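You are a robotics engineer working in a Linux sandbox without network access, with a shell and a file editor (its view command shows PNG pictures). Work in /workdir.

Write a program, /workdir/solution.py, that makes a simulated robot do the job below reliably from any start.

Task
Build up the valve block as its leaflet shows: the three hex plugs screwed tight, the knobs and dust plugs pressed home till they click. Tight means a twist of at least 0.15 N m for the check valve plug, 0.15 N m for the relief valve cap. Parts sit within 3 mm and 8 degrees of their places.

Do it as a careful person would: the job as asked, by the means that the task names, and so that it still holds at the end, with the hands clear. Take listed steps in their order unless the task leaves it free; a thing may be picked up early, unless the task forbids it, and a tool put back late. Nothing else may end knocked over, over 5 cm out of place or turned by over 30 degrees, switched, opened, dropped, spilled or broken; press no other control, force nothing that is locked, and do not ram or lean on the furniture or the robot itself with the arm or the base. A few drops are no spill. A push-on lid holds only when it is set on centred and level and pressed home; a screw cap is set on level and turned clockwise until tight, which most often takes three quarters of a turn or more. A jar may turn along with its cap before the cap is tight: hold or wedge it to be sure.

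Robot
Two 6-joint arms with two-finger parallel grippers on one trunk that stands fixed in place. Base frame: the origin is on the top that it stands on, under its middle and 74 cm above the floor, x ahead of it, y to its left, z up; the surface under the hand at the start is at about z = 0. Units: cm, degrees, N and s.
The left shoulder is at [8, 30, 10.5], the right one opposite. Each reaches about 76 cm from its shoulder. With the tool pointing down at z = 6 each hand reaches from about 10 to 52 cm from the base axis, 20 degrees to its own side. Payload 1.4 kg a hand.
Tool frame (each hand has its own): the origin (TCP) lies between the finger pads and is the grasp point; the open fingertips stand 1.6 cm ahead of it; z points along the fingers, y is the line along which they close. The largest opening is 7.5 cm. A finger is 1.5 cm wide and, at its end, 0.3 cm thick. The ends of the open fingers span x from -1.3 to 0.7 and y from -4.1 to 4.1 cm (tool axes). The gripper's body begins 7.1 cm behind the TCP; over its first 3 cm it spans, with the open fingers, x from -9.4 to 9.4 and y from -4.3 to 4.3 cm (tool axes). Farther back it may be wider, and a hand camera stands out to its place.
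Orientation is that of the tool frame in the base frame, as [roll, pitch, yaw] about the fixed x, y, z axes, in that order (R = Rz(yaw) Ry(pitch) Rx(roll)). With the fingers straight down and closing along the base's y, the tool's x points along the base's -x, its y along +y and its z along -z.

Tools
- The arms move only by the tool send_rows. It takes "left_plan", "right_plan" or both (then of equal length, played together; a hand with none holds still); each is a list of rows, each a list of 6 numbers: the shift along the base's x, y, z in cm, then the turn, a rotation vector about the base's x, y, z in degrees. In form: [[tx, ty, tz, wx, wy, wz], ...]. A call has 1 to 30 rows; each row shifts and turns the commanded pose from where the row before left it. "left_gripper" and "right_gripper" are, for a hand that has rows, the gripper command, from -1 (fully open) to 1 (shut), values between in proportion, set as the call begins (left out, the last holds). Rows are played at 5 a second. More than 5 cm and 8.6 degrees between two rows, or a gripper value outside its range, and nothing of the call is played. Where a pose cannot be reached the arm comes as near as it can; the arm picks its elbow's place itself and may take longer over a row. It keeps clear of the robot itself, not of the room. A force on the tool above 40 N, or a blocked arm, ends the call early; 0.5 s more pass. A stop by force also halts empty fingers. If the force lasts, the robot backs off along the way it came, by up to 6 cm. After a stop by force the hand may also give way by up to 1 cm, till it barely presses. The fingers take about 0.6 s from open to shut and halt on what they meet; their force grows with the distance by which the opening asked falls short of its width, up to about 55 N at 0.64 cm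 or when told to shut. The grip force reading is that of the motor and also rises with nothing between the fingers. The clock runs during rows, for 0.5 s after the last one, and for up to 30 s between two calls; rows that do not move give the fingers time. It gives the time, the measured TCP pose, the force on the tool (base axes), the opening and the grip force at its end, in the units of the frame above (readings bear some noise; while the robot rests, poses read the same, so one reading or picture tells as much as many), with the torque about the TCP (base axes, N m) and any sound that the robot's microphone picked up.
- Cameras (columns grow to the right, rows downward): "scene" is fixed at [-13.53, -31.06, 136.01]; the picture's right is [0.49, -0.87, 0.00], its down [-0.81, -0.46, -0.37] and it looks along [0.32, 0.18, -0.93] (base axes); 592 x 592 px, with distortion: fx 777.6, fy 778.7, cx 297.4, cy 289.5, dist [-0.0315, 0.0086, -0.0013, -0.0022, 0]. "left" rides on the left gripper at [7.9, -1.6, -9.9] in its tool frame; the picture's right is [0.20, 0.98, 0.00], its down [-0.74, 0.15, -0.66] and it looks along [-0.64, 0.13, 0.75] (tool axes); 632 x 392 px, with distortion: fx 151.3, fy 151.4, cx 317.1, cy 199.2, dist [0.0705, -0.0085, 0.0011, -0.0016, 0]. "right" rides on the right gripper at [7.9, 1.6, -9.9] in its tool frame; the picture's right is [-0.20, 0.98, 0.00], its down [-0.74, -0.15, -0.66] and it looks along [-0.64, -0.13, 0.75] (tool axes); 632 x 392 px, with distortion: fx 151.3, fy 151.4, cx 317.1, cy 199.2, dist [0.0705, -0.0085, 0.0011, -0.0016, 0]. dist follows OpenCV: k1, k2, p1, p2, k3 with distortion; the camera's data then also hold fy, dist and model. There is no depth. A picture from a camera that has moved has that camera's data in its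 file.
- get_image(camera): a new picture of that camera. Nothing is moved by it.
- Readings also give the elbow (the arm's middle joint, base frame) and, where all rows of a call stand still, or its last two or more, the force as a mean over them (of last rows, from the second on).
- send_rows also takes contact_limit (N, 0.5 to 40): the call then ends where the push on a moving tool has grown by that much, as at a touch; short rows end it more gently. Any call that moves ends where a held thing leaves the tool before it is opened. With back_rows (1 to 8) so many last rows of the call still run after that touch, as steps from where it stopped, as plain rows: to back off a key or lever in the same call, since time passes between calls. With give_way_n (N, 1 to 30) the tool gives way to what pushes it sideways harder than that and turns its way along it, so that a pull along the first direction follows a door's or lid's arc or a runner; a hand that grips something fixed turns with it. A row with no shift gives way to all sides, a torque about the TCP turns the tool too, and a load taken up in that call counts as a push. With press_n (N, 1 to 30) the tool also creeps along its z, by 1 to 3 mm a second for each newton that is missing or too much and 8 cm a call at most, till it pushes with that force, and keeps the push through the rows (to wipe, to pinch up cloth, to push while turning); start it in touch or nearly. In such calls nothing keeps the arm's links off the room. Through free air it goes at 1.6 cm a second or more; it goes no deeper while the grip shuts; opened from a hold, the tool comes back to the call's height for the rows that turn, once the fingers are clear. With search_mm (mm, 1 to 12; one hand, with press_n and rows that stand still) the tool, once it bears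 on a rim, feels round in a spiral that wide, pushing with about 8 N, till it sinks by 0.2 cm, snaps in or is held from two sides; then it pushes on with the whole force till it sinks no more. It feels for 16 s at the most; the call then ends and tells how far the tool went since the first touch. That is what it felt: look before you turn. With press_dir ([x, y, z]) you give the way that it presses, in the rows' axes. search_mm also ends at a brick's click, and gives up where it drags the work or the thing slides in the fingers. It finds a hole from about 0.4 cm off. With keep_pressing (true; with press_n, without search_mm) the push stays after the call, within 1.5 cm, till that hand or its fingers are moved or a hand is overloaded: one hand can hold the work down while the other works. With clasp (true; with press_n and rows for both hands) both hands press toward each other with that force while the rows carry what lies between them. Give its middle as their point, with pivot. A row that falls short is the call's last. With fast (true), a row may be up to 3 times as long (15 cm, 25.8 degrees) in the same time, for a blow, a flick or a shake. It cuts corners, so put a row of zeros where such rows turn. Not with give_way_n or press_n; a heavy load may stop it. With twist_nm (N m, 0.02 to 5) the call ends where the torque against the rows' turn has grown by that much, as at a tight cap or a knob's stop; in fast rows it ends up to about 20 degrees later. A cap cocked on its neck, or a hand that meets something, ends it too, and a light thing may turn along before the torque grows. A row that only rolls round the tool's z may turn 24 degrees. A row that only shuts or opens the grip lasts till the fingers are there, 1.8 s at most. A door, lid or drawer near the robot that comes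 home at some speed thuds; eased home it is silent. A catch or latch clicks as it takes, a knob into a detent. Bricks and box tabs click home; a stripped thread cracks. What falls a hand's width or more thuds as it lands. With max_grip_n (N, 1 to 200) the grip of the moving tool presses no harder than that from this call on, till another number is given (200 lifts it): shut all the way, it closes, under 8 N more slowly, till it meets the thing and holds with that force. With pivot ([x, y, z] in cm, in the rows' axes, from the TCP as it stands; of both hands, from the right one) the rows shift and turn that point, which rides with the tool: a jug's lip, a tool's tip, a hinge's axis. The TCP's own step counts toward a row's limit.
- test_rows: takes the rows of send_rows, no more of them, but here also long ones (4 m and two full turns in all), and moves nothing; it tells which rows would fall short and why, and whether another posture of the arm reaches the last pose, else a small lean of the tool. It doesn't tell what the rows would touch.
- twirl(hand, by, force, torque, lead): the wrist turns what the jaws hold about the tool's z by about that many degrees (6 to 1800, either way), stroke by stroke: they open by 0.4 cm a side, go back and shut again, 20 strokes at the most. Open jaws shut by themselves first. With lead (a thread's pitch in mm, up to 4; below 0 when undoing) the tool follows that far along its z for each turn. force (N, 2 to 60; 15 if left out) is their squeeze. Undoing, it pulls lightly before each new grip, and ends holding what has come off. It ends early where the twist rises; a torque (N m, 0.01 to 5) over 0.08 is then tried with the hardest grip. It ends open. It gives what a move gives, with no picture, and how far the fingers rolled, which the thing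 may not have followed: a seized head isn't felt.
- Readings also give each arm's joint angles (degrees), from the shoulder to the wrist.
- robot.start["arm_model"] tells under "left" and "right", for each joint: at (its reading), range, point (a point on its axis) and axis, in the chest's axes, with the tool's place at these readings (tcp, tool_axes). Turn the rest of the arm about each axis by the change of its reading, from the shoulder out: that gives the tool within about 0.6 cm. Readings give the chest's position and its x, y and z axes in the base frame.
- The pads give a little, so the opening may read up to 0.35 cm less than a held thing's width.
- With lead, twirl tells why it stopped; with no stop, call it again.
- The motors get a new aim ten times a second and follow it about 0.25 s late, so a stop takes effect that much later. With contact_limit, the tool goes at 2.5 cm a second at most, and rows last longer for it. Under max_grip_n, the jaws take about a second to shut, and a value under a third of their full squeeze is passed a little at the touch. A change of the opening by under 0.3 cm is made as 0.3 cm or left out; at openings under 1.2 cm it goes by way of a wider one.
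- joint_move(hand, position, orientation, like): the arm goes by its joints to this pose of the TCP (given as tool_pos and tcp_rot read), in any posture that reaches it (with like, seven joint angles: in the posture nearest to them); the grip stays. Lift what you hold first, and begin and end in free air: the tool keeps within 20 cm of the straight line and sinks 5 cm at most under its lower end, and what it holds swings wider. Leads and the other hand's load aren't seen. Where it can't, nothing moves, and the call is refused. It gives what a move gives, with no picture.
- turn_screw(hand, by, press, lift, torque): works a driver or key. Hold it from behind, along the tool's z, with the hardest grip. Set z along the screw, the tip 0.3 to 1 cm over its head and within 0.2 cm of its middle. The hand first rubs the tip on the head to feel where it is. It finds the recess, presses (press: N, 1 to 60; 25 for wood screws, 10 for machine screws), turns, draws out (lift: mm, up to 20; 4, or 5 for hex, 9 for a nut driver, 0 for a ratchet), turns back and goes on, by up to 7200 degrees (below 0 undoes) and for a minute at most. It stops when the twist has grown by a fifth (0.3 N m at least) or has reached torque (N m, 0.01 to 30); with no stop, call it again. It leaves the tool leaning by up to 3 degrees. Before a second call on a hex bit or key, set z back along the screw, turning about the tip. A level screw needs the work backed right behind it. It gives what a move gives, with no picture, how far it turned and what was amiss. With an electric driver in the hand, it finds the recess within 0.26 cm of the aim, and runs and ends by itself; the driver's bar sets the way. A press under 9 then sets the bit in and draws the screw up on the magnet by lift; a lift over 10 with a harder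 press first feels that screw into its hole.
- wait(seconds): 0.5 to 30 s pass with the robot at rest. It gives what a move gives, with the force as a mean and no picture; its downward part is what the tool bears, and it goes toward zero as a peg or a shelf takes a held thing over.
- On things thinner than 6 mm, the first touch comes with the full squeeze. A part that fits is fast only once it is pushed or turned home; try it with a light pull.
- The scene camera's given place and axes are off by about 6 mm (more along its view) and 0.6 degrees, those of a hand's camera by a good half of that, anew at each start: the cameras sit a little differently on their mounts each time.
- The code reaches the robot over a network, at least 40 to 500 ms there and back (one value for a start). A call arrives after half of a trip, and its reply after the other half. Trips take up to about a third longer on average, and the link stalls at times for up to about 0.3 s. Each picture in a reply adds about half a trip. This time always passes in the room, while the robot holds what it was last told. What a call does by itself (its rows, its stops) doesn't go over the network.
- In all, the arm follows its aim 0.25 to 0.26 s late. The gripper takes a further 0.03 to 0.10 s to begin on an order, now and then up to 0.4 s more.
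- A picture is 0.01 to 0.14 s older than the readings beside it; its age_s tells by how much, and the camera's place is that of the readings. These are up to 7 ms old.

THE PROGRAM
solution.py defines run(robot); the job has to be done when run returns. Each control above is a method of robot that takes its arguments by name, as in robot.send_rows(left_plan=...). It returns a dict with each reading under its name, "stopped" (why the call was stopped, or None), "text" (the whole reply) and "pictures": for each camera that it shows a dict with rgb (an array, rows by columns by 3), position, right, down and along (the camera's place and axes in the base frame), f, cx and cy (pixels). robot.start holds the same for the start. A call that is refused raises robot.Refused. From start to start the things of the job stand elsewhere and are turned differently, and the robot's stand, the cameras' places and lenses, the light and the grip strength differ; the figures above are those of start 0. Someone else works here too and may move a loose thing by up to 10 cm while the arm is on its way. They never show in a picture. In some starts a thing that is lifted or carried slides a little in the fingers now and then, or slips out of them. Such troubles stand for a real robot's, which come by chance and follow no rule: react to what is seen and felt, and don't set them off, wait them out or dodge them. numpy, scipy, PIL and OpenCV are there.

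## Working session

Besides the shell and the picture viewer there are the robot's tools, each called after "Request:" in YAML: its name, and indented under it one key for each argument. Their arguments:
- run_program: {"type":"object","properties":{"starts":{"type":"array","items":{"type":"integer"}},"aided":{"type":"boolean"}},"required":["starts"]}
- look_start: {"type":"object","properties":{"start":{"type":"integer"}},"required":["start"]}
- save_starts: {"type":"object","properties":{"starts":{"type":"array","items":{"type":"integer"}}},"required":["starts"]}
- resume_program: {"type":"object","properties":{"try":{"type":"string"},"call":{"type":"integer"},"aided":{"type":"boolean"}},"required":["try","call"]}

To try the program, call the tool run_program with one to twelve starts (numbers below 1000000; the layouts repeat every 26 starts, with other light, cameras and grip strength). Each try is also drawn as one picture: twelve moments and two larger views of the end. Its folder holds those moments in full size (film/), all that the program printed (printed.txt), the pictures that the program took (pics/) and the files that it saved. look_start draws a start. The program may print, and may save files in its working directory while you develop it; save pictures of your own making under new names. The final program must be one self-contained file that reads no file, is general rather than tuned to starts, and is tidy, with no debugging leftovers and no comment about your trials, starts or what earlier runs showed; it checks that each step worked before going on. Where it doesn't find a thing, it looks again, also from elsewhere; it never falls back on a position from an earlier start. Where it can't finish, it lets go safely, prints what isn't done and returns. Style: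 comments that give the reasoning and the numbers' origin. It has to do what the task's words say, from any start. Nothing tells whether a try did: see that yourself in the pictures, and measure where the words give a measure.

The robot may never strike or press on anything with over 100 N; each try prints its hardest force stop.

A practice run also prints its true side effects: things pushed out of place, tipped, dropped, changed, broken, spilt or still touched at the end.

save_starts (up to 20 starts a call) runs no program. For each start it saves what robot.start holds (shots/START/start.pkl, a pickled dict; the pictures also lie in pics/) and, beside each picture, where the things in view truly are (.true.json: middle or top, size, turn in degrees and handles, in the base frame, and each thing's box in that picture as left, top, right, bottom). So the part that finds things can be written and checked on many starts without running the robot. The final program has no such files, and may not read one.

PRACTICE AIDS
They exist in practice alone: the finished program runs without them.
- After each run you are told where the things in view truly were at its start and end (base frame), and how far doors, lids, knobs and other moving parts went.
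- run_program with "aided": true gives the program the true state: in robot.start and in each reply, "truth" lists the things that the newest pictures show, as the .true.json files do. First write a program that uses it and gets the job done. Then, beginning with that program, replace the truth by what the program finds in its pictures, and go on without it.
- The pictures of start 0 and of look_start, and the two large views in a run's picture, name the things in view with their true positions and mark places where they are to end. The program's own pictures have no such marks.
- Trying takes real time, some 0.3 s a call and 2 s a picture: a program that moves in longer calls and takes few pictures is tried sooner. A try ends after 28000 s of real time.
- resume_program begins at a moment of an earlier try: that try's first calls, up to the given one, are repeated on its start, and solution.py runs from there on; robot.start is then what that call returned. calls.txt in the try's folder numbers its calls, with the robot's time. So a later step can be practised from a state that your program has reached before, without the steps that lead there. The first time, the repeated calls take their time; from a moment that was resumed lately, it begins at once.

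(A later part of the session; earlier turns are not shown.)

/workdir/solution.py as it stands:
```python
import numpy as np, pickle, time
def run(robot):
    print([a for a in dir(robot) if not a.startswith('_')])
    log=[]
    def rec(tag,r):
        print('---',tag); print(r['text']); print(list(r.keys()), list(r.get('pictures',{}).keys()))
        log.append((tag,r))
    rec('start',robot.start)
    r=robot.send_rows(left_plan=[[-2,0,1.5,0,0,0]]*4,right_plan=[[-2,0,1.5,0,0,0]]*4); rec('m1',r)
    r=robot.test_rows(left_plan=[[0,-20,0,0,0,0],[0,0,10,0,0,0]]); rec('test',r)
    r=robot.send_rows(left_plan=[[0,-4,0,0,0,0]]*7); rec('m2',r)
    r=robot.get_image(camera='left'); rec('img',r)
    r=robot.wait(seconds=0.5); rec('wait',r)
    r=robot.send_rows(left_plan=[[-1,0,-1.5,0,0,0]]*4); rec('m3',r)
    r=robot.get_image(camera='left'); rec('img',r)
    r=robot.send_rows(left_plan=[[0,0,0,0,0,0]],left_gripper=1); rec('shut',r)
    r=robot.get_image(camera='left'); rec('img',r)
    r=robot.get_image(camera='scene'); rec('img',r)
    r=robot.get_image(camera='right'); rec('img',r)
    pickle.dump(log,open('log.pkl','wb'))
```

```bash
cd /workdir; ls runs/004_start0 runs/004_start0/*/; cat runs/004_start0/calls.txt; grep -v "^right_\|^chest\|^\['stopped" runs/004_start0/printed.txt | cut -c1-600 | head -90; python3 -c "
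import pickle
L=pickle.load(open('runs/004_start0/log.pkl','rb'))
for t,r in L:
    print(t, type(r['truth']), len(r['truth']), [x['name'] for x in r['truth']] if isinstance(r['truth'],list) else r['truth'].keys())
print(L[-2][1]['truth'])
"
```

```text
runs/004_start0:
calls.txt
film
film.png
log.pkl
pics
printed.txt
solution.py

runs/004_start0/film/:
00_0s.png
01_0s.png
02_5s.png
03_5s.png
04_5s.png
05_5s.png
06_9s.png
07_9s.png
08_9s.png
09_9s.png
10_10s.png
11_10s.png

runs/004_start0/pics/:
000_left.json
000_left.png
000_right.json
000_right.png
000_scene.json
000_scene.png
004_left.json
004_left.png
008_left.json
008_left.png
010_left.json
010_left.png
011_scene.json
011_scene.png
012_right.json
012_right.png
1 1.5 s send_rows
2 1.8 s test_rows
3 3.4 s send_rows
4 3.7 s get_image
5 5.1 s wait
6 6.7 s send_rows
7 6.9 s get_image
8 8.4 s send_rows
9 8.7 s get_image
10 9.1 s get_image
11 9.5 s get_image
['Refused', 'start']
--- start
time: 0.0
left_tool_pos: [39.78, 29.44, 11.72]
left_tcp_rot: [-179.3, -0.1, -179.7]
left_wrist_force: [0.3, 0.2, 0.4]
left_torque: [-0.01, -0.02, 0.02]
left_width: 7.49
left_grasp_force: 0.1
left_joint angles: [0.5, 24.7, 0.0, 76.2, 79.2, 89.3, 0.8]
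left_elbow: [19.01, 29.91, 34.51]
--- m1
time: 1.5
left_tool_pos: [32.79, 29.49, 17.48]
left_tcp_rot: [-179.2, 1.0, -179.7]
left_wrist_force: [2.0, 0.1, 1.9]
left_torque: [0.0, -0.1, 0.0]
left_width: 7.49
left_grasp_force: 0.1
left_joint angles: [0.5, 8.8, 0.0, 83.5, 86.7, 89.2, 0.7]
left_elbow: [12.09, 29.91, 36.6]
right hand out of reach, approached as far as the arm can: row 4 (row 4: joint 4 at its end (1 is at the shoulder); short by 1.8 cm and 0.0 degrees)
left joints allow a turn about the tool's z of: [120.0, -120.0]
right joints allow a turn about the tool's z of: [120.0, -120.0]
--- test
left hand would fall short: row 1, 2 (row 1: joint 4 at its end (1 is at the shoulder); short by 8.7 cm and 0.0 degrees; no clear posture reaches the last pose from here; it does with the tool turned by [0.0, -30.0, 0.0] degrees about the base axes)
--- m2
time: 3.4
left_tool_pos: [31.57, 17.53, 17.46]
left_tcp_rot: [-178.8, 0.2, 179.3]
left_wrist_force: [-3.0, 1.1, -0.8]
left_torque: [-0.03, -0.02, 0.0]
left_width: 7.49
left_grasp_force: 0.0
left_joint angles: [22.1, 12.0, 0.0, 79.9, 87.4, 89.0, 21.4]
left_elbow: [12.98, 27.18, 36.32]
left hand out of reach, approached as far as the arm can: row 4 (row 4: joint 4 at its end (1 is at the shoulder); short by 4.1 cm and 0.0 degrees)
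left joints allow a turn about the tool's z of: [150.0, -100.0]
--- img
taken
--- wait
time: 5.1
left_tool_pos: [31.55, 17.49, 17.46]
left_tcp_rot: [-178.8, 0.3, 179.8]
left_wrist_force: [-2.2, 1.2, -1.9]
left_mean force: [-2.23, 1.29, -1.96]
left_torque: [0.0, 0.02, -0.02]
left_width: 7.49
left_grasp_force: 0.0
left_joint angles: [22.2, 12.1, 0.0, 79.8, 87.4, 89.0, 21.9]
left_elbow: [12.98, 27.18, 36.32]
--- m3
time: 6.7
left_tool_pos: [27.36, 17.74, 11.45]
left_tcp_rot: [-179.8, -2.2, 179.9]
left_wrist_force: [1.6, -1.4, 0.3]
left_torque: [0.0, 0.03, -0.02]
left_width: 7.49
left_grasp_force: 0.1
left_joint angles: [24.9, 4.7, 0.0, 102.6, 74.7, 88.9, 24.7]
left_elbow: [9.8, 28.18, 36.81]
left joints allow a turn about the tool's z of: [150.0, -90.0]
--- img
taken
--- shut
time: 8.4
left_tool_pos: [27.74, 17.51, 11.36]
left_tcp_rot: [-179.2, -0.8, -179.8]
left_wrist_force: [3.3, 0.0, 0.7]
left_mean force: [2.08, -0.5, 0.78]
left_torque: [0.0, 0.02, -0.03]
left_width: 0.0
left_grasp_force: 38.6
left_joint angles: [24.9, 4.2, 0.0, 103.0, 73.2, 89.0, 25.1]
left_elbow: [9.6, 28.3, 36.8]
left joints allow a turn about the tool's z of: [150.0, -90.0]
--- img
taken
--- img
taken
--- img
taken
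start <class 'list'> 16 ['steel ball', 'check spring', 'check valve o-ring', 'return spring', 'valve spool', 'steel ball', 'check spring', 'check valve o-ring', 'return spring', 'valve spool', 'relief poppet', 'relief spring', 'relief valve o-ring', 'check valve plug', 'spool knob', 'dust plug']
m1 <class 'list'> 16 ['steel ball', 'check spring', 'check valve o-ring', 'return spring', 'valve spool', 'steel ball', 'check spring', 'check valve o-ring', 'return spring', 'valve spool', 'relief poppet', 'relief spring', 'relief valve o-ring', 'check valve plug', 'spool knob', 'dust plug']
test <class 'list'> 16 ['steel ball', 'check spring', 'check valve o-ring', 'return spring', 'valve spool', 'steel ball', 'check spring', 'check valve o-ring', 'return spring', 'valve spool', 'relief poppet', 'relief spring', 'relief valve o-ring', 'check valve plug', 'spool knob', 'dust plug']
m2 <class 'list'> 16 ['steel ball', 'check spring', 'check valve o-ring', 'return spring', 'valve spool', 'steel ball', 'check spring', 'check valve o-ring', 'return spring', 'valve spool', 'relief poppet', 'relief spring', 'relief valve o-ring', 'check valve plug', 'spool knob', 'dust plug']
img <class 'list'> 16 ['steel ball', 'check spring', 'check valve o-ring', 'return spring', 'valve spool', 'steel ball', 'check spring', 'check valve o-ring', 'return spring', 'valve spool', 'relief poppet', 'relief spring', 'relief valve o-ring', 'check valve plug', 'spool knob', 'dust plug']
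wait <class 'list'> 16 ['steel ball', 'check spring', 'check valve o-ring', 'return spring', 'valve spool', 'steel ball', 'check spring', 'check valve o-ring', 'return spring', 'valve spool', 'relief poppet', 'relief spring', 'relief valve o-ring', 'check valve plug', 'spool knob', 'dust plug']
m3 <class 'list'> 16 ['steel ball', 'check spring', 'check valve o-ring', 'return spring', 'valve spool', 'steel ball', 'check spring', 'check valve o-ring', 'return spring', 'valve spool', 'relief poppet', 'relief spring', 'relief valve o-ring', 'check valve plug', 'spool knob', 'dust plug']
img <class 'list'> 16 ['steel ball', 'check spring', 'check valve o-ring', 'valve spool', 'steel ball', 'check spring', 'check valve o-ring', 'return spring', 'valve spool', 'relief poppet', 'relief spring', 'relief valve o-ring', 'check valve plug', 'spool knob', 'dust plug', 'check valve plug']
shut <class 'list'> 16 ['steel ball', 'check spring', 'check valve o-ring', 'valve spool', 'steel ball', 'check spring', 'check valve o-ring', 'return spring', 'valve spool', 'relief poppet', 'relief spring', 'relief valve o-ring', 'check valve plug', 'spool knob', 'dust plug', 'check valve plug']
img <class 'list'> 16 ['steel ball', 'check spring', 'check valve o-ring', 'valve spool', 'steel ball', 'check spring', 'check valve o-ring', 'return spring', 'valve spool', 'relief poppet', 'relief spring', 'relief valve o-ring', 'check valve plug', 'spool knob', 'dust plug', 'check valve plug']
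img <class 'list'> 16 ['steel ball', 'check spring', 'check valve o-ring', 'valve spool', 'steel ball', 'check spring', 'return spring', 'valve spool', 'relief poppet', 'relief spring', 'relief valve o-ring', 'check valve plug', 'spool knob', 'dust plug', 'check valve plug', 'spool knob']
img <class 'list'> 16 ['steel ball', 'check spring', 'check valve o-ring', 'valve spool', 'steel ball', 'check spring', 'check valve o-ring', 'return spring', 'valve spool', 'relief poppet', 'relief spring', 'relief valve o-ring', 'check valve plug', 'spool knob', 'dust plug', 'check valve plug']
[{'name': 'steel ball', 'centre': [47.6, 26.6, 1.0], 'size': [1.9, 1.9, 1.9], 'yaw': 126.0, 'tilt': 0, 'foot_top_z': [0.0, 1.9]}, {'name': 'check spring', 'centre': [39.7, 36.6, 1.0], 'size': [1.8, 1.7, 2.0], 'yaw': -165.0, 'tilt': 0, 'foot_top_z': [0.0, 2.0]}, {'name': 'check valve o-ring', 'centre': [22.3, 32.2, 2.9], 'size': [3.3, 3.3, 0.6], 'yaw': -90.0, 'tilt': 0, 'foot_top_z': [2.6, 3.2]}, {'name': 'valve spool', 'centre': [39.7, 26.0, 4.5], 'size': [1.6, 1.6, 7.7], 'yaw': -90.0, 'tilt': 0, 'foot_top_z': [0.6, 8.3]}, {'name': 'steel ball', 'centre': [33.1, -23.4, 2.8], 'size': [1.9, 1.9, 1.9], 'yaw': 1.0, 'tilt': 0, 'foot_top_z': [1.8, 3.7]}, {'name': 'check spring', 'centre': [18.4, 4.3, 1.0], 'size': [1.8, 1.7, 2.0], 'yaw': 58.0, 'tilt': 0, 'foot_top_z': [0.0, 2.0]}, {'name': 'return spring', 'centre': [32.0, -41.7, 1.1], 'size': [1.4, 1.4, 2.2], 'yaw': 22.0, 'tilt': 0, 'foot_top_z': [0.0, 2.2]}, {'name': 'valve spool', 'centre': [39.7, -26.4, 4.5], 'size': [1.6, 1.6, 7.7], 'yaw': -90.0, 'tilt': 0, 'foot_top_z': [0.6, 8.3]}, {'name': 'relief poppet', 'centre': [26.7, 19.3, 2.7], 'size': [2.3, 2.3, 1.8], 'yaw': -86.0, 'tilt': 0, 'foot_top_z': [1.8, 3.6]}, {'name': 'relief spring', 'centre':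 [18.0, 34.5, 1.4], 'size': [2.2, 2.1, 2.7], 'yaw': -23.0, 'tilt': 0, 'foot_top_z': [0.0, 2.7]}, {'name': 'relief valve o-ring', 'centre': [33.9, -32.6, 2.9], 'size': [3.7, 3.7, 0.6], 'yaw': -90.0, 'tilt': 0, 'foot_top_z': [2.6, 3.2]}, {'name': 'check valve plug', 'centre': [20.4, 25.1, 3.2], 'size': [3.6, 3.5, 2.7], 'yaw': -30.0, 'tilt': 0, 'foot_top_z': [1.8, 4.5]}, {'name': 'spool knob', 'centre': [37.7, 14.0, 1.3], 'size': [2.8, 2.8, 2.5], 'yaw': -94.0, 'tilt': 0, 'foot_top_z': [0.0, 2.5]}, {'name': 'dust plug', 'centre': [30.5, 36.5, 1.2], 'size': [2.4, 2.3, 2.3], 'yaw': -164.0, 'tilt': 0, 'foot_top_z': [0.0, 2.3]}, {'name': 'check valve plug', 'centre': [32.2, -13.5, 1.7], 'size': [3.6, 3.5, 2.7], 'yaw': -151.0, 'tilt': 109, 'foot_top_z': [-1.0, 4.5]}, {'name': 'spool knob', 'centre': [39.2, -11.9, 1.3], 'size': [2.8, 2.8, 2.5], 'yaw': 171.0, 'tilt': 0, 'foot_top_z': [0.0, 2.5]}]
```

View /workdir/runs/004_start0/film.png

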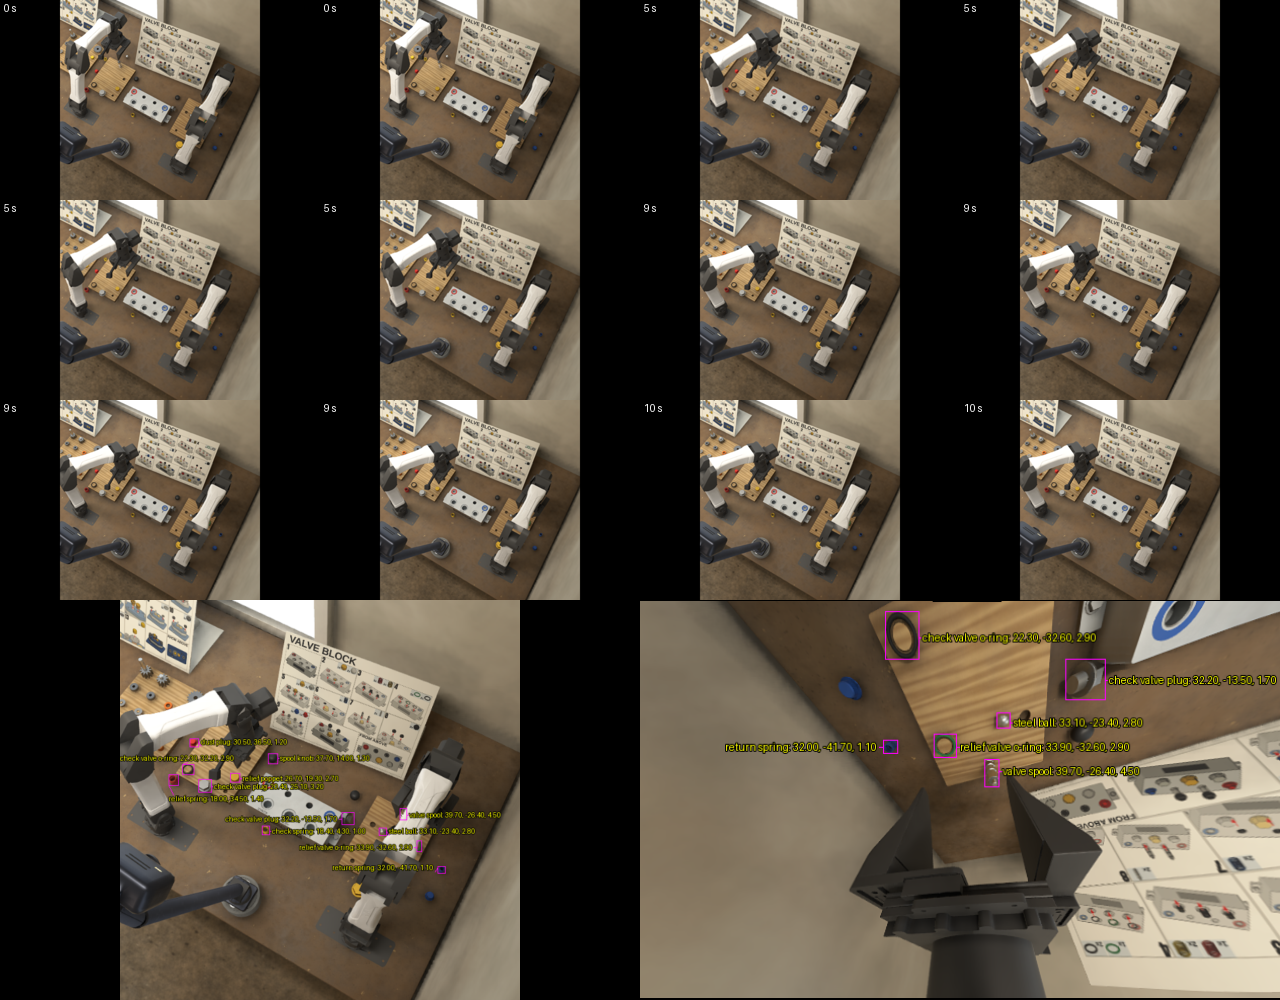

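```bash
cd /workdir && python3 -c "
import cv2,numpy as np
a=[cv2.resize(cv2.imread(f'runs/004_start0/pics/{n}_left.png'),None,fx=2,fy=2,interpolation=cv2.INTER_CUBIC) for n in ['008','010']]
cv2.imwrite('v/a.png',np.vstack(a))
"
```

```text
(no output)
```

View /workdir/v/a.png

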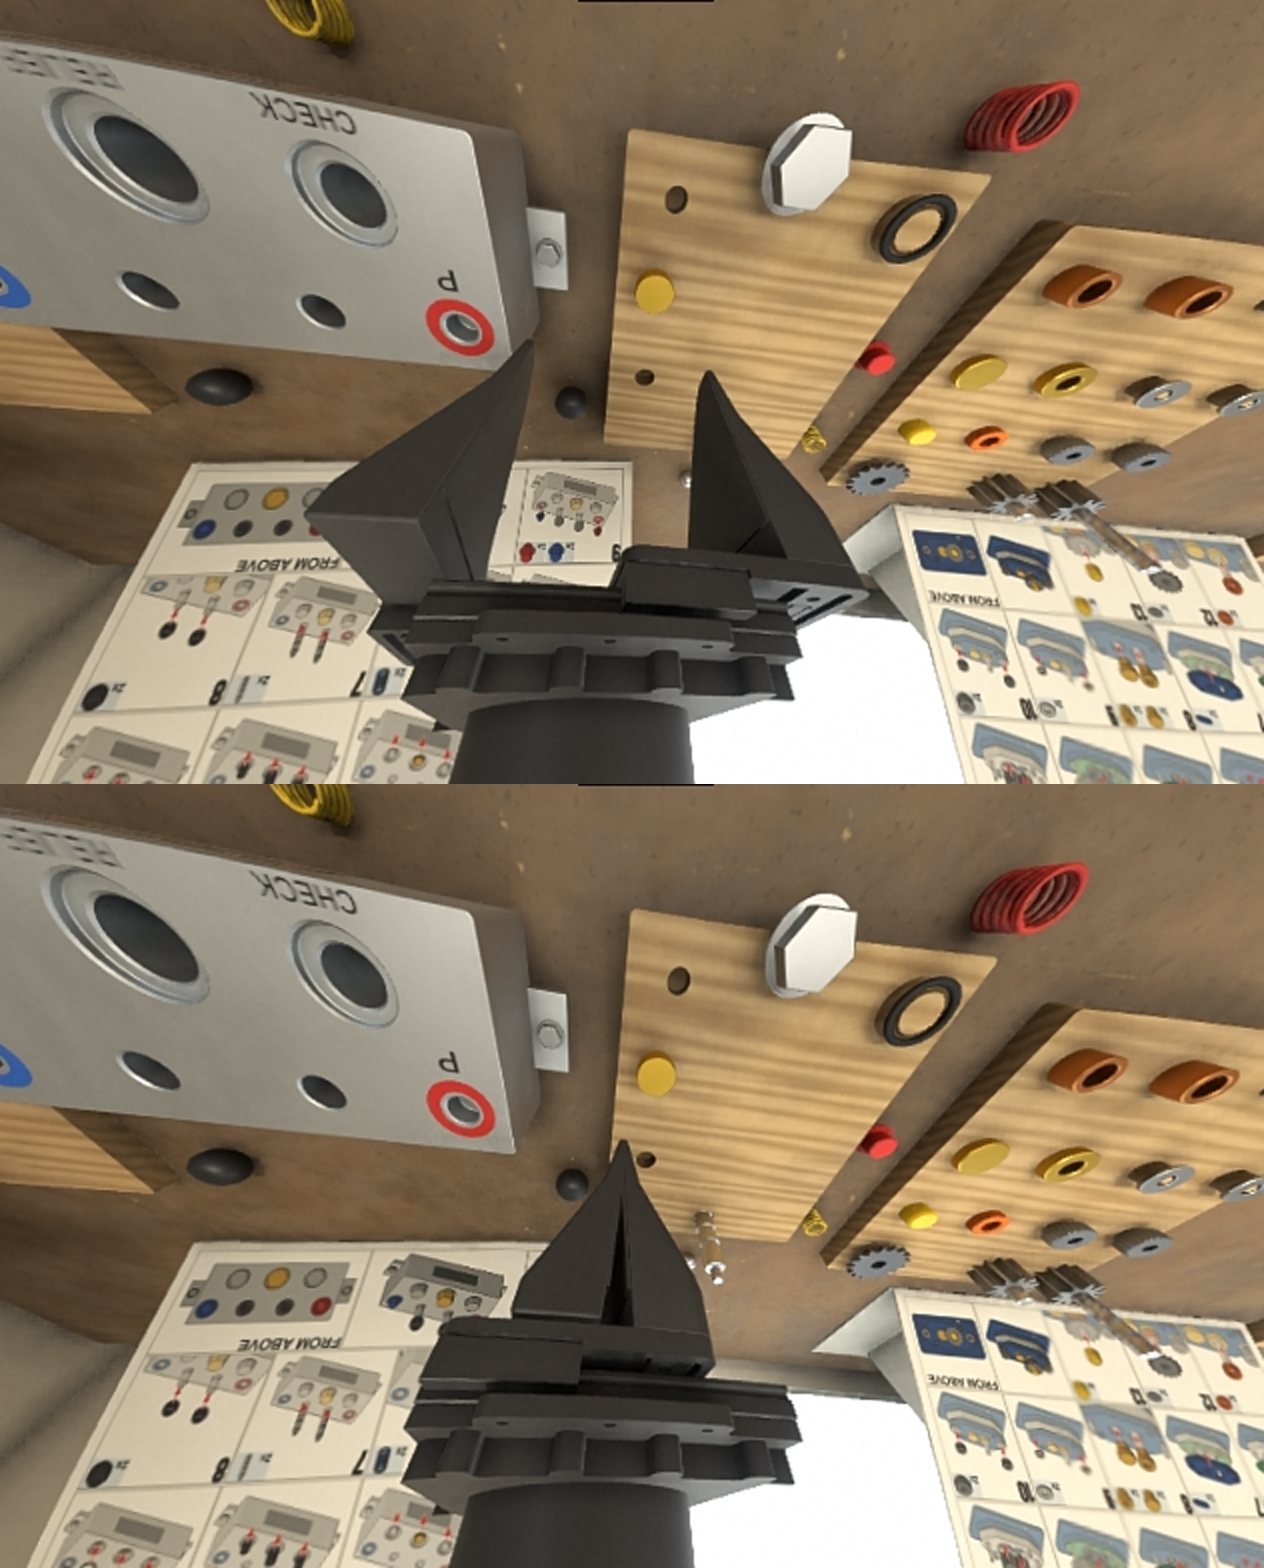

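```bash
mkdir -p /workdir/dev && cd /workdir && cat > dev/kin.py <<'E'
import numpy as np
from scipy.spatial.transform import Rotation as Rot
def rotv(v): return Rot.from_rotvec(v,degrees=True).as_matrix()
def rpy(a): return Rot.from_euler('xyz',a,degrees=True).as_matrix()
def logr(R): return Rot.from_matrix(R).as_rotvec(degrees=True)
DOWN=np.diag([-1.,1,-1])
class Chain:
    def __init__(s,start,hand):
        m=start['arm_model'][hand]; keep=[i for i,r in enumerate(m['range']) if r[1]>r[0]]
        s.keep=keep
        s.q0=np.array(m['at'])[keep]; s.lim=np.array(m['range'])[keep]
        o=np.array(start['chest position'])
        s.pt=np.array(m['point'])[keep]+o; ax=np.array(m['axis'])[keep]; s.ax=ax/np.linalg.norm(ax,axis=1)[:,None]
        s.tcp=np.array(m['tcp'])+o; s.R0=Rot.from_matrix(np.array(m['tool_axes']).T).as_matrix()
    def fk(s,q,full=False):
        R=np.eye(3); t=np.zeros(3); P=[];A=[]
        for i in range(6):
            P.append(R@s.pt[i]+t); A.append(R@s.ax[i])
            Q=rotv(s.ax[i]*(q[i]-s.q0[i])); t=t+R@(s.pt[i]-Q@s.pt[i]); R=R@Q
        p=R@s.tcp+t
        return (p,R@s.R0,np.array(P),np.array(A)) if full else (p,R@s.R0)
    def ik(s,p,R,q=None,margin=0):
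        q=s.q0.copy() if q is None else np.array(q,float)
        for it in range(60):
            pp,RR,P,A=s.fk(q,True)
            e=np.r_[p-pp,np.radians(logr(R@RR.T))*15]
            if np.linalg.norm(e)<0.01: break
            J=np.vstack([np.cross(A,pp-P).T,A.T*15])
            d=np.degrees(np.linalg.solve(J.T@J+0.3*np.eye(6),J.T@e))
            d*=min(1,20/np.abs(d).max())
            q=np.clip(q+d,s.lim[:,0]+margin,s.lim[:,1]-margin)
        return q,np.linalg.norm(e)
E
cat > dev/ws.py <<'E'
import pickle,sys
from kin import *
st=pickle.load(open('../shots/0/start.pkl','rb'))
c=Chain(st,'left')
L=pickle.load(open('../runs/004_start0/log.pkl','rb'))
for t,r in L:
    if 'left_joint angles' in r:
        p,R=c.fk(np.array(r['left_joint angles'])[c.keep]); print(np.round(p-r['left_tool_pos'],2),np.round(logr(R@rpy(r['left_tcp_rot']).T),2))
# radial reach for tool down, by yaw relative to radial direction
for rel in [0,45,90,110]:
  print('rel yaw',rel)
  for z in [1,4,8,11,14,17,20,24]:
    row=[]
    for r in range(6,62,3):
        q,e=c.ik(np.array([6+r,30,z]),rotv([0,0,rel])@DOWN)
        row.append('%4.0f'%q[3] if e<0.05 else '   .')
    print('%3d'%z,''.join(row))
print('   ',''.join('%4d'%r for r in range(6,62,3)))
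E
cd dev && python3 ws.py
```

```text
[ 0.02 -0.01  0.  ] [ 0.  0. -0.]
[ 0.01 -0.02  0.02] [-0.01  0.   -0.1 ]
[ 0.02  0.03 -0.  ] [ 0.01 -0.09 -0.01]
[ 0.06 -0.03 -0.01] [ 0.01  0.02 -0.11]
[-0.02 -0.02 -0.03] [ 0.03  0.07 -0.09]
[ 0.01  0.02 -0.01] [ 0.06 -0.02 -0.01]
rel yaw 0
  1   61  56  52  49  48  48  49  50  52  55  59  63  69  77   .   .   .   .   .
  4   70  64  60  58  56  56  56  57  59  61  65  69  75  84   .   .   .   .   .
  8   79  74  70  68  66  65  65  66  68  70  73  78  85   .   .   .   .   .   .
 11   85  81  77  75  73  72  72  73  74  77  80  85   .   .   .   .   .   .   .
 14    .  87  84  81  80  79  79  80  81  84  87   .   .   .   .   .   .   .   .
 17    .   .   .  88  87  86  86  87   .   .   .   .   .   .   .   .   .   .   .
 20    .   .   .   .   .   .   .   .   .   .   .   .   .   .   .   .   .   .   .
 24    .   .   .   .   .   .   .   .   .   .   .   .   .   .   .   .   .   .   .
rel yaw 45
  1   63  57  53  50  49  48  49  50  52  54  57  61  66  73  86   .   .   .   .
  4   71  66  61  58  57  56  56  57  58  60  63  67  72  80   .   .   .   .   .
  8   80  75  71  68  66  65  65  66  67  69  72  76  81   .   .   .   .   .   .
 11   87  82  78  75  73  72  72  72  74  76  79  83   .   .   .   .   .   .   .
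 14    .   .  85  82  80  79  79  79  80  83  86   .   .   .   .   .   .   .   .
 17    .   .   .   .  87  86  86  86  88   .   .   .   .   .   .   .   .   .   .
 20    .   .   .   .   .   .   .   .   .   .   .   .   .   .   .   .   .   .   .
 24    .   .   .   .   .   .   .   .   .   .   .   .   .   .   .   .   .   .   .
rel yaw 90
  1   69  62  57  53  50  49  48  49  50  52  54  57  61  66  73  86   .   .   .
  4   76  70  65  61  58  57  56  56  57  58  60  63  67  72  80   .   .   .   .
  8   85  80  75  71  68  66  65  65  66  67  69  72  76  81   .   .   .   .   .
 11    .  86  82  78  75  73  72  72  72  74  76  79  83   .   .   .   .   .   .
 14    .   .  88  85  82  80  79  79  79  80  83  86   .   .   .   .   .   .   .
 17    .   .   .   .   .  87  86  86  86  88   .   .   .   .   .   .   .   .   .
 20    .   .   .   .   .   .   .   .   .   .   .   .   .   .   .   .   .   .   .
 24    .   .   .   .   .   .   .   .   .   .   .   .   .   .   .   .   .   .   .
rel yaw 110
  1   73  66  59  55  51  49  48  48  49  51  53  56  59  63  69  78   .   .   .
  4   80  74  68  63  60  57  56  56  56  57  59  62  65  69  75  86   .   .   .
  8   88  82  77  73  70  67  66  65  65  66  68  70  74  78  85   .   .   .   .
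 11    .   .  84  80  77  74  73  72  72  73  74  77  80  86   .   .   .   .   .
 14    .   .   .  86  83  81  80  79  79  80  81  84  88   .   .   .   .   .   .
 17    .   .   .   .   .  88  86  86  86  87   .   .   .   .   .   .   .   .   .
 20    .   .   .   .   .   .   .   .   .   .   .   .   .   .   .   .   .   .   .
 24    .   .   .   .   .   .   .   .   .   .   .   .   .   .   .   .   .   .   .
       6   9  12  15  18  21  24  27  30  33  36  39  42  45  48  51  54  57  60
```

```bash
cd /workdir
cat > dev/exp1.py <<'E'
import pickle
def run(robot):
    log=[]
    def rec(tag,r):
        log.append((tag,{k:v for k,v in r.items() if k not in('truth',)}))
        if 'left_tool_pos' in r: print(tag,r['time'],r['left_tool_pos'],np.round(logr(rpy(r['left_tcp_rot'])@DOWN.T),1),r['left_wrist_force'],r['left_joint angles'],r['stopped'])
        return r
    Z=[0]*6
    def S(rows,tag=None,**k): return rec(tag or str(rows[0])+'x%d'%len(rows),robot.send_rows(left_plan=rows,**k))
    rec('s',robot.start)
    S([Z]);S([Z])
    S([[-1.5,-2.5,0,0,0,0]]*8)
    for i in range(3): rec('wait',robot.wait(seconds=0.5))
    rec('wait3',robot.wait(seconds=3))
    for i in range(3): S([Z])
    for ax in range(6):
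        for sg in (1,-1):
            for i in range(6):
                r=[0]*6; r[ax]=sg*(0.1 if ax<3 else 0.5)
                S([r])
    for ax in range(3):
        for sg in (1,-1):
            r=[0]*6; r[ax]=sg*2
            S([r]); rec('wait',robot.wait(seconds=1)); 
            S([r,Z,Z,Z,Z,Z]); rec('wait',robot.wait(seconds=1)); 
    pickle.dump(log,open('log.pkl','wb'))
E
cat dev/kin.py dev/exp1.py > solution.py
```

```text
(no output)
```

Request:
run_program:
  starts: [0]

```text
start 0: the program ran to its end; ended at 126 s after 106 calls; force stops 0; side effects: none; picture: runs/005_start0/film.png
truly, at the start (base frame, cm): steel ball middle [47.6, 26.6, 1.0], turned 126.0 degrees; check spring middle [39.7, 36.6, 1.0], turned -165.0 degrees; check valve o-ring middle [22.3, 32.2, 2.9], turned -90.0 degrees; return spring middle [32.5, 8.5, 1.1], turned 88.0 degrees; valve spool middle [39.7, 26.0, 4.5], turned -90.0 degrees; steel ball middle [33.1, -23.4, 2.8], turned 1.0 degrees; check spring middle [18.4, 4.3, 1.0], turned 58.0 degrees; check valve o-ring middle [22.3, -32.6, 2.9], turned -90.0 degrees; return spring middle [32.0, -41.7, 1.1], turned 22.0 degrees; valve spool middle [39.7, -26.4, 4.5], turned -90.0 degrees; relief poppet middle [26.7, 19.3, 2.7], turned -86.0 degrees; relief spring middle [18.0, 34.5, 1.4], turned -23.0 degrees; relief valve o-ring middle [33.9, -32.6, 2.9], turned -90.0 degrees; check valve plug middle [20.4, 25.1, 3.2], turned -30.0 degrees; spool knob middle [37.7, 14.0, 1.3], turned -94.0 degrees; dust plug middle [30.5, 36.5, 1.2], turned -164.0 degrees
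truly, at the end (base frame, cm): steel ball middle [47.6, 26.6, 1.0], turned 126.0 degrees; check spring middle [39.7, 36.6, 1.0], turned -165.0 degrees; check valve o-ring middle [22.3, 32.2, 2.9], turned -90.0 degrees; return spring middle [32.5, 8.5, 1.1], turned 88.0 degrees; valve spool middle [39.7, 26.0, 4.5], turned -90.0 degrees; steel ball middle [33.1, -23.4, 2.8], turned 1.0 degrees; check spring middle [18.4, 4.3, 1.0], turned 58.0 degrees; check valve o-ring middle [22.3, -32.6, 2.9], turned -90.0 degrees; return spring middle [32.0, -41.7, 1.1], turned 22.0 degrees; valve spool middle [39.7, -26.4, 4.5], turned -90.0 degrees; relief poppet middle [26.7, 19.3, 2.7], turned -86.0 degrees; relief spring middle [18.0, 34.5, 1.4], turned -23.0 degrees; relief valve o-ring middle [33.9, -32.6, 2.9], turned -90.0 degrees; check valve plug middle [20.4, 25.1, 3.2], turned -30.0 degrees; spool knob middle [37.7, 14.0, 1.3], turned -94.0 degrees; dust plug middle [30.5, 36.5, 1.2], turned -164.0 degrees
.4 -0.2  0.6] [-3.6, 1.6, -1.6] [34.1, 19.1, 0.0, 83.8, 76.1, 89.0, 34.7] None
[-2, 0, 0, 0, 0, 0]x1 94.4 [30.09, 9.5, 11.15] [-0.3  1.3 -0.2] [3.1, -1.3, 0.0] [35.3, 18.3, 0.0, 86.6, 76.0, 89.0, 35.1] None
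wait 96.2 [29.93, 9.49, 11.32] [-0.5  1.1 -0.1] [3.0, -1.3, 1.0] [35.4, 17.7, 0.0, 87.0, 76.0, 89.0, 35.3] None
[-2, 0, 0, 0, 0, 0]x6 98.1 [27.91, 9.52, 11.45] [-0.4  1.2 -0.1] [2.3, -0.8, -0.2] [37.4, 14.1, 0.0, 91.4, 75.3, 89.0, 37.3] None
wait 99.9 [27.9, 9.52, 11.45] [-0.4  1.2 -0.1] [2.2, -0.4, 1.0] [37.4, 14.1, 0.0, 91.4, 75.3, 89.0, 37.3] None
[0, 2, 0, 0, 0, 0]x1 101.0 [27.8, 11.08, 11.52] [-0.4  1.1  0.9] [2.8, -2.2, 0.6] [35.2, 11.7, 0.0, 94.1, 74.9, 89.0, 36.1] None
wait 102.7 [27.77, 11.23, 11.54] [-0.4  1.2  0.6] [1.2, -2.1, 1.3] [35.0, 11.5, 0.0, 94.3, 74.9, 89.0, 35.6] None
[0, 2, 0, 0, 0, 0]x6 104.7 [27.77, 13.25, 11.54] [-0.4  1.1  0.5] [1.8, -1.6, 1.2] [32.0, 9.0, 0.0, 97.2, 74.5, 89.0, 32.6] None
wait 106.5 [27.76, 13.26, 11.54] [-0.4  1.1  0.6] [2.6, -0.7, 1.5] [32.0, 9.0, 0.0, 97.3, 74.5, 89.0, 32.6] None
[0, -2, 0, 0, 0, 0]x1 107.5 [27.27, 12.05, 11.7] [-0.7  0.8 -0.6] [-2.5, 1.3, -1.6] [34.5, 9.2, 0.0, 96.5, 74.5, 89.0, 33.9] None
wait 109.3 [27.3, 11.92, 11.69] [-0.7  0.7 -0.2] [-2.2, 2.3, -0.7] [34.6, 9.4, 0.0, 96.4, 74.4, 89.0, 34.5] None
[0, -2, 0, 0, 0, 0]x6 111.3 [27.46, 9.82, 11.66] [-1.   0.4 -0.1] [-2.6, 1.3, -2.1] [37.5, 12.0, 0.0, 93.3, 74.5, 89.0, 37.3] None
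wait 113.1 [27.47, 9.8, 11.67] [-1.   0.4 -0.1] [-2.3, 1.6, -1.2] [37.5, 12.0, 0.0, 93.2, 74.5, 89.0, 37.3] None
[0, 0, 2, 0, 0, 0]x1 114.0 [27.99, 9.41, 13.55] [-2.  -0.9 -0.1] [-1.6, 2.3, -0.9] [37.5, 12.0, 0.0, 88.8, 77.3, 89.0, 37.4] None
wait 115.9 [27.7, 9.62, 13.71] [-1.4 -0.1 -0.1] [-1.4, 2.3, -0.5] [37.5, 12.1, 0.0, 88.5, 78.5, 89.0, 37.4] None
[0, 0, 2, 0, 0, 0]x6 117.9 [27.72, 9.62, 15.72] [-1.5 -0.2 -0.1] [-1.6, 2.6, -1.0] [37.4, 12.5, 0.0, 83.4, 83.1, 89.0, 37.3] None
wait 119.7 [27.73, 9.61, 15.72] [-1.5 -0.2 -0.1] [-0.8, 2.2, -2.5] [37.5, 12.5, 0.0, 83.3, 83.1, 89.0, 37.3] None
[0, 0, -2, 0, 0, 0]x1 120.6 [27.52, 9.77, 14.38] [-0.9  0.5 -0.1] [0.5, 0.8, 1.0] [37.5, 12.5, 0.0, 86.5, 80.9, 89.0, 37.4] None
wait 122.4 [27.77, 9.55, 14.28] [-1.4 -0.1 -0.1] [0.3, 0.7, 1.5] [37.5, 12.5, 0.0, 86.7, 79.9, 89.0, 37.4] None
[0, 0, -2, 0, 0, 0]x6 124.4 [27.79, 9.5, 12.2] [-1.3  0.  -0.1] [1.1, 0.0, 1.0] [37.6, 12.5, 0.0, 91.4, 75.3, 89.0, 37.4] None
wait 126.2 [27.78, 9.51, 12.18] [-1.3  0.  -0.1] [0.4, -0.5, 0.7] [37.6, 12.5, 0.0, 91.4, 75.3, 89.0, 37.5] None
```

```bash
cd /workdir; head -62 runs/005_start0/printed.txt | sed 's/, /,/g; s/None//; s/  */ /g'
```

```text
s 0.0 [39.78,29.44,11.72] [-0.7 0.1 0.3] [0.3,0.2,0.4] [0.5,24.7,0.0,76.2,79.2,89.3,0.8] 
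[0,0,0,0,0,0]x1 0.9 [39.79,29.41,11.72] [-0.8 0.1 0.3] [-0.9,0.4,0.4] [0.5,24.7,0.0,76.2,79.2,89.2,0.8] 
[0,0,0,0,0,0]x1 1.9 [39.79,29.41,11.72] [-0.8 0.1 0.3] [-0.5,-0.6,0.3] [0.5,24.7,0.0,76.2,79.2,89.2,0.8] 
[-1.5,-2.5,0,0,0,0]x8 4.2 [27.72,9.75,11.49] [-0.5 1.4 -1.4] [1.2,-1.7,0.0] [37.3,13.7,0.0,91.7,75.5,88.8,35.9] 
wait 5.5 [27.59,9.52,11.51] [-0.4 1.4 -0.2] [0.8,-0.3,0.7] [37.6,13.7,0.0,91.7,75.5,88.8,37.4] 
wait 6.9 [27.59,9.52,11.52] [-0.4 1.4 -0.2] [1.6,-1.1,-0.8] [37.6,13.7,0.0,91.7,75.5,88.8,37.4] 
wait 8.1 [27.6,9.52,11.52] [-0.4 1.4 -0.2] [1.1,-0.7,0.8] [37.6,13.7,0.0,91.7,75.5,88.8,37.4] 
wait3 11.9 [27.6,9.52,11.53] [-0.4 1.4 -0.2] [0.5,-0.5,0.7] [37.6,13.7,0.0,91.7,75.5,88.8,37.4] 
[0,0,0,0,0,0]x1 12.9 [27.6,9.52,11.53] [-0.5 1.4 -0.2] [0.8,-0.1,0.3] [37.6,13.7,0.0,91.7,75.5,88.8,37.4] 
[0,0,0,0,0,0]x1 13.9 [27.6,9.52,11.53] [-0.5 1.4 -0.2] [0.9,-0.7,-0.7] [37.6,13.7,0.0,91.7,75.5,88.8,37.4] 
[0,0,0,0,0,0]x1 14.9 [27.6,9.52,11.53] [-0.5 1.4 -0.2] [0.8,-0.7,0.4] [37.6,13.7,0.0,91.7,75.5,88.8,37.4] 
[0.1,0,0,0,0,0]x1 15.9 [27.63,9.54,11.53] [-0.5 1.4 -0.1] [0.5,-0.5,1.0] [37.6,13.7,0.0,91.7,75.4,88.8,37.4] 
[0.1,0,0,0,0,0]x1 16.9 [27.63,9.54,11.53] [-0.5 1.4 -0.1] [-0.8,0.1,0.1] [37.6,13.7,0.0,91.7,75.4,88.8,37.4] 
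[0.1,0,0,0,0,0]x1 17.8 [27.68,9.57,11.51] [-0.5 1.3 -0.1] [-0.1,0.1,0.0] [37.5,13.7,0.0,91.7,75.4,88.8,37.4] 
[0.1,0,0,0,0,0]x1 18.8 [27.68,9.57,11.51] [-0.5 1.3 0. ] [-0.7,1.6,0.4] [37.5,13.7,0.0,91.7,75.4,88.8,37.4] 
[0.1,0,0,0,0,0]x1 19.8 [27.71,9.58,11.52] [-0.5 1.3 0. ] [-2.1,0.7,-1.7] [37.4,13.7,0.0,91.6,75.4,88.8,37.4] 
[0.1,0,0,0,0,0]x1 20.9 [27.71,9.58,11.52] [-0.5 1.3 0. ] [-1.6,1.6,-1.4] [37.4,13.7,0.0,91.6,75.4,88.8,37.4] 
[-0.1,0,0,0,0,0]x1 21.9 [27.72,9.56,11.53] [-0.5 1.3 0. ] [-1.8,0.6,-1.0] [37.5,13.7,0.0,91.6,75.4,88.8,37.4] 
[-0.1,0,0,0,0,0]x1 22.8 [27.72,9.56,11.54] [-0.5 1.3 0. ] [-0.4,0.0,-0.9] [37.5,13.7,0.0,91.6,75.4,88.8,37.4] 
[-0.1,0,0,0,0,0]x1 23.8 [27.71,9.54,11.54] [-0.5 1.3 -0.1] [0.0,0.0,-0.5] [37.5,13.7,0.0,91.6,75.4,88.8,37.4] 
[-0.1,0,0,0,0,0]x1 24.8 [27.66,9.5,11.54] [-0.5 1.2 -0.1] [0.7,0.6,-0.4] [37.6,13.7,0.0,91.6,75.4,88.8,37.5] 
[-0.1,0,0,0,0,0]x1 25.8 [27.65,9.49,11.55] [-0.5 1.2 -0.2] [-0.1,-0.7,0.7] [37.6,13.7,0.0,91.6,75.4,88.8,37.5] 
[-0.1,0,0,0,0,0]x1 26.8 [27.64,9.45,11.55] [-0.6 1.2 -0.2] [1.3,-0.2,1.2] [37.7,13.6,0.0,91.6,75.3,88.8,37.5] 
[0,0.1,0,0,0,0]x1 27.8 [27.67,9.49,11.55] [-0.6 1.2 -0.1] [1.9,-1.1,0.6] [37.6,13.6,0.0,91.6,75.4,88.8,37.5] 
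[0,0.1,0,0,0,0]x1 28.7 [27.69,9.52,11.55] [-0.6 1.2 0. ] [1.7,-1.3,0.1] [37.5,13.6,0.0,91.6,75.4,88.8,37.5] 
[0,0.1,0,0,0,0]x1 29.7 [27.71,9.55,11.55] [-0.6 1.2 0. ] [1.6,-1.5,0.8] [37.5,13.6,0.0,91.6,75.3,88.8,37.5] 
[0,0.1,0,0,0,0]x1 30.8 [27.72,9.59,11.55] [-0.5 1.2 0. ] [1.9,-0.9,0.8] [37.4,13.6,0.0,91.7,75.3,88.8,37.5] 
[0,0.1,0,0,0,0]x1 31.7 [27.68,9.63,11.5] [-0.4 1.3 0.1] [2.3,-1.4,0.9] [37.4,13.6,0.0,91.9,75.3,88.8,37.5] 
[0,0.1,0,0,0,0]x1 32.7 [27.61,9.76,11.46] [-0.4 1.4 0.2] [2.5,-1.2,1.9] [37.3,13.4,0.0,92.2,75.3,88.8,37.4] 
[0,-0.1,0,0,0,0]x1 33.7 [27.62,9.77,11.47] [-0.4 1.4 0.2] [1.8,-2.0,0.8] [37.3,13.3,0.0,92.3,75.3,88.8,37.4] 
[0,-0.1,0,0,0,0]x1 34.7 [27.6,9.75,11.47] [-0.4 1.4 0.1] [1.6,-1.1,0.8] [37.3,13.3,0.0,92.3,75.3,88.8,37.5] 
[0,-0.1,0,0,0,0]x1 35.7 [27.58,9.73,11.47] [-0.4 1.4 0.1] [1.3,-0.7,1.0] [37.4,13.3,0.0,92.3,75.3,88.8,37.5] 
[0,-0.1,0,0,0,0]x1 36.7 [27.54,9.71,11.46] [-0.4 1.4 0. ] [0.4,-0.5,-0.3] [37.4,13.3,0.0,92.3,75.3,88.8,37.5] 
[0,-0.1,0,0,0,0]x1 37.7 [27.51,9.67,11.46] [-0.4 1.4 0. ] [-0.7,-0.3,-0.5] [37.5,13.3,0.0,92.3,75.3,88.8,37.5] 
[0,-0.1,0,0,0,0]x1 38.7 [27.51,9.66,11.47] [-0.4 1.4 0. ] [0.3,0.9,-0.3] [37.6,13.3,0.0,92.2,75.3,88.8,37.5] 
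[0,0,0.1,0,0,0]x1 39.7 [27.5,9.64,11.48] [-0.4 1.4 -0.1] [-1.0,0.3,-1.1] [37.6,13.3,0.0,92.2,75.3,88.8,37.5] 
[0,0,0.1,0,0,0]x1 40.7 [27.51,9.64,11.48] [-0.4 1.4 0. ] [-0.1,0.2,-1.0] [37.6,13.3,0.0,92.2,75.3,88.9,37.6] 
[0,0,0.1,0,0,0]x1 41.7 [27.5,9.64,11.5] [-0.4 1.4 0. ] [-0.2,0.5,-1.7] [37.6,13.3,0.0,92.2,75.3,88.9,37.6] 
[0,0,0.1,0,0,0]x1 42.7 [27.49,9.63,11.51] [-0.4 1.4 0. ] [-0.8,1.3,-1.5] [37.6,13.3,0.0,92.2,75.4,88.9,37.6] 
[0,0,0.1,0,0,0]x1 43.7 [27.53,9.62,11.56] [-0.5 1.3 0. ] [0.0,0.2,-1.4] [37.6,13.3,0.0,92.0,75.4,88.9,37.6] 
[0,0,0.1,0,0,0]x1 44.6 [27.58,9.54,11.64] [-0.6 1.1 0. ] [-0.1,0.6,-1.5] [37.6,13.3,0.0,91.8,75.4,88.9,37.6] 
[0,0,-0.1,0,0,0]x1 45.6 [27.59,9.54,11.65] [-0.6 1.1 0. ] [-1.8,0.5,-1.7] [37.6,13.3,0.0,91.8,75.4,88.9,37.6] 
[0,0,-0.1,0,0,0]x1 46.6 [27.61,9.52,11.66] [-0.6 1.1 0. ] [0.2,0.3,-0.4] [37.6,13.3,0.0,91.8,75.4,88.9,37.6] 
[0,0,-0.1,0,0,0]x1 47.5 [27.62,9.51,11.66] [-0.6 1. 0. ] [-0.3,0.5,-0.3] [37.6,13.3,0.0,91.8,75.3,88.9,37.6] 
[0,0,-0.1,0,0,0]x1 48.5 [27.64,9.51,11.66] [-0.7 1. 0. ] [0.3,0.0,-0.6] [37.6,13.3,0.0,91.8,75.3,88.9,37.6] 
[0,0,-0.1,0,0,0]x1 49.5 [27.65,9.5,11.66] [-0.7 1. 0. ] [0.2,0.3,0.3] [37.6,13.3,0.0,91.8,75.3,88.9,37.6] 
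[0,0,-0.1,0,0,0]x1 50.5 [27.65,9.5,11.66] [-0.7 0.9 0. ] [1.4,-0.6,-0.2] [37.6,13.3,0.0,91.8,75.3,88.9,37.6] 
[0,0,0,0.5,0,0]x1 51.5 [27.67,9.52,11.65] [-0.5 0.8 0.1] [-0.1,0.4,-0.1] [37.7,13.3,0.0,91.8,75.3,89.1,37.8] 
[0,0,0,0.5,0,0]x1 52.6 [27.65,9.54,11.63] [-0.2 0.7 0. ] [-0.9,1.0,-1.5] [37.8,13.3,0.0,91.8,75.3,89.4,37.9] 
[0,0,0,0.5,0,0]x1 53.5 [27.66,9.57,11.64] [-0.1 0.6 0. ] [-1.0,0.9,-1.7] [37.9,13.3,0.0,91.7,75.4,89.6,37.9] 
[0,0,0,0.5,0,0]x1 54.6 [27.62,9.65,11.68] [0.6 0.4 0.2] [-0.9,1.8,-2.0] [38.1,13.3,0.0,91.6,75.7,90.2,38.3] 
[0,0,0,0.5,0,0]x1 55.6 [27.67,9.62,11.76] [0.8 0.3 0.1] [-1.6,2.7,-1.3] [38.2,13.5,0.0,91.2,76.0,90.4,38.4] 
[0,0,0,0.5,0,0]x1 56.6 [27.58,9.54,11.79] [ 1.3 -0. -0.2] [-2.1,1.8,-2.1] [38.8,13.6,0.0,91.0,76.3,91.0,38.6] 
[0,0,0,-0.5,0,0]x1 57.9 [27.64,9.52,11.75] [1.4 0.2 0.2] [-0.9,0.9,-0.3] [38.6,13.8,0.0,90.8,76.3,91.0,38.8] 
[0,0,0,-0.5,0,0]x1 58.8 [27.68,9.54,11.75] [1.3 0.1 0.2] [-1.2,0.7,-0.7] [38.6,13.8,0.0,90.8,76.3,90.9,38.8] 
[0,0,0,-0.5,0,0]x1 59.9 [27.69,9.5,11.76] [1.2 0.1 0.2] [-0.3,0.6,0.0] [38.6,13.8,0.0,90.8,76.2,90.9,38.8] 
[0,0,0,-0.5,0,0]x1 60.9 [27.74,9.52,11.75] [1.1 0.1 0.3] [0.4,-0.3,0.6] [38.4,13.8,0.0,90.8,76.2,90.8,38.8] 
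[0,0,0,-0.5,0,0]x1 61.9 [27.82,9.46,11.72] [0.9 0. 0.4] [-0.8,-0.9,0.5] [38.4,13.8,0.0,90.9,75.9,90.7,38.8] 
[0,0,0,-0.5,0,0]x1 62.9 [27.81,9.51,11.52] [0.4 0.4 0.7] [0.9,-2.1,0.1] [38.0,13.7,0.0,91.4,75.4,90.1,38.7] 
[0,0,0,0,0.5,0]x1 63.9 [27.82,9.49,11.52] [0.2 0.5 0.6] [1.0,-1.4,0.1] [37.9,13.7,0.0,91.4,75.3,89.8,38.5] 
[0,0,0,0,0.5,0]x1 64.9 [27.77,9.47,11.53] [-0. 0.8 0.6] [-0.5,-1.2,-0.1] [37.8,13.8,0.0,91.4,75.4,89.4,38.4] 
[0,0,0,0,0.5,0]x1 65.8 [27.76,9.51,11.55] [-0.1 1.1 0.5] [-1.4,1.1,-2.3] [37.7,13.8,0.0,91.4,75.5,89.2,38.2] 
```

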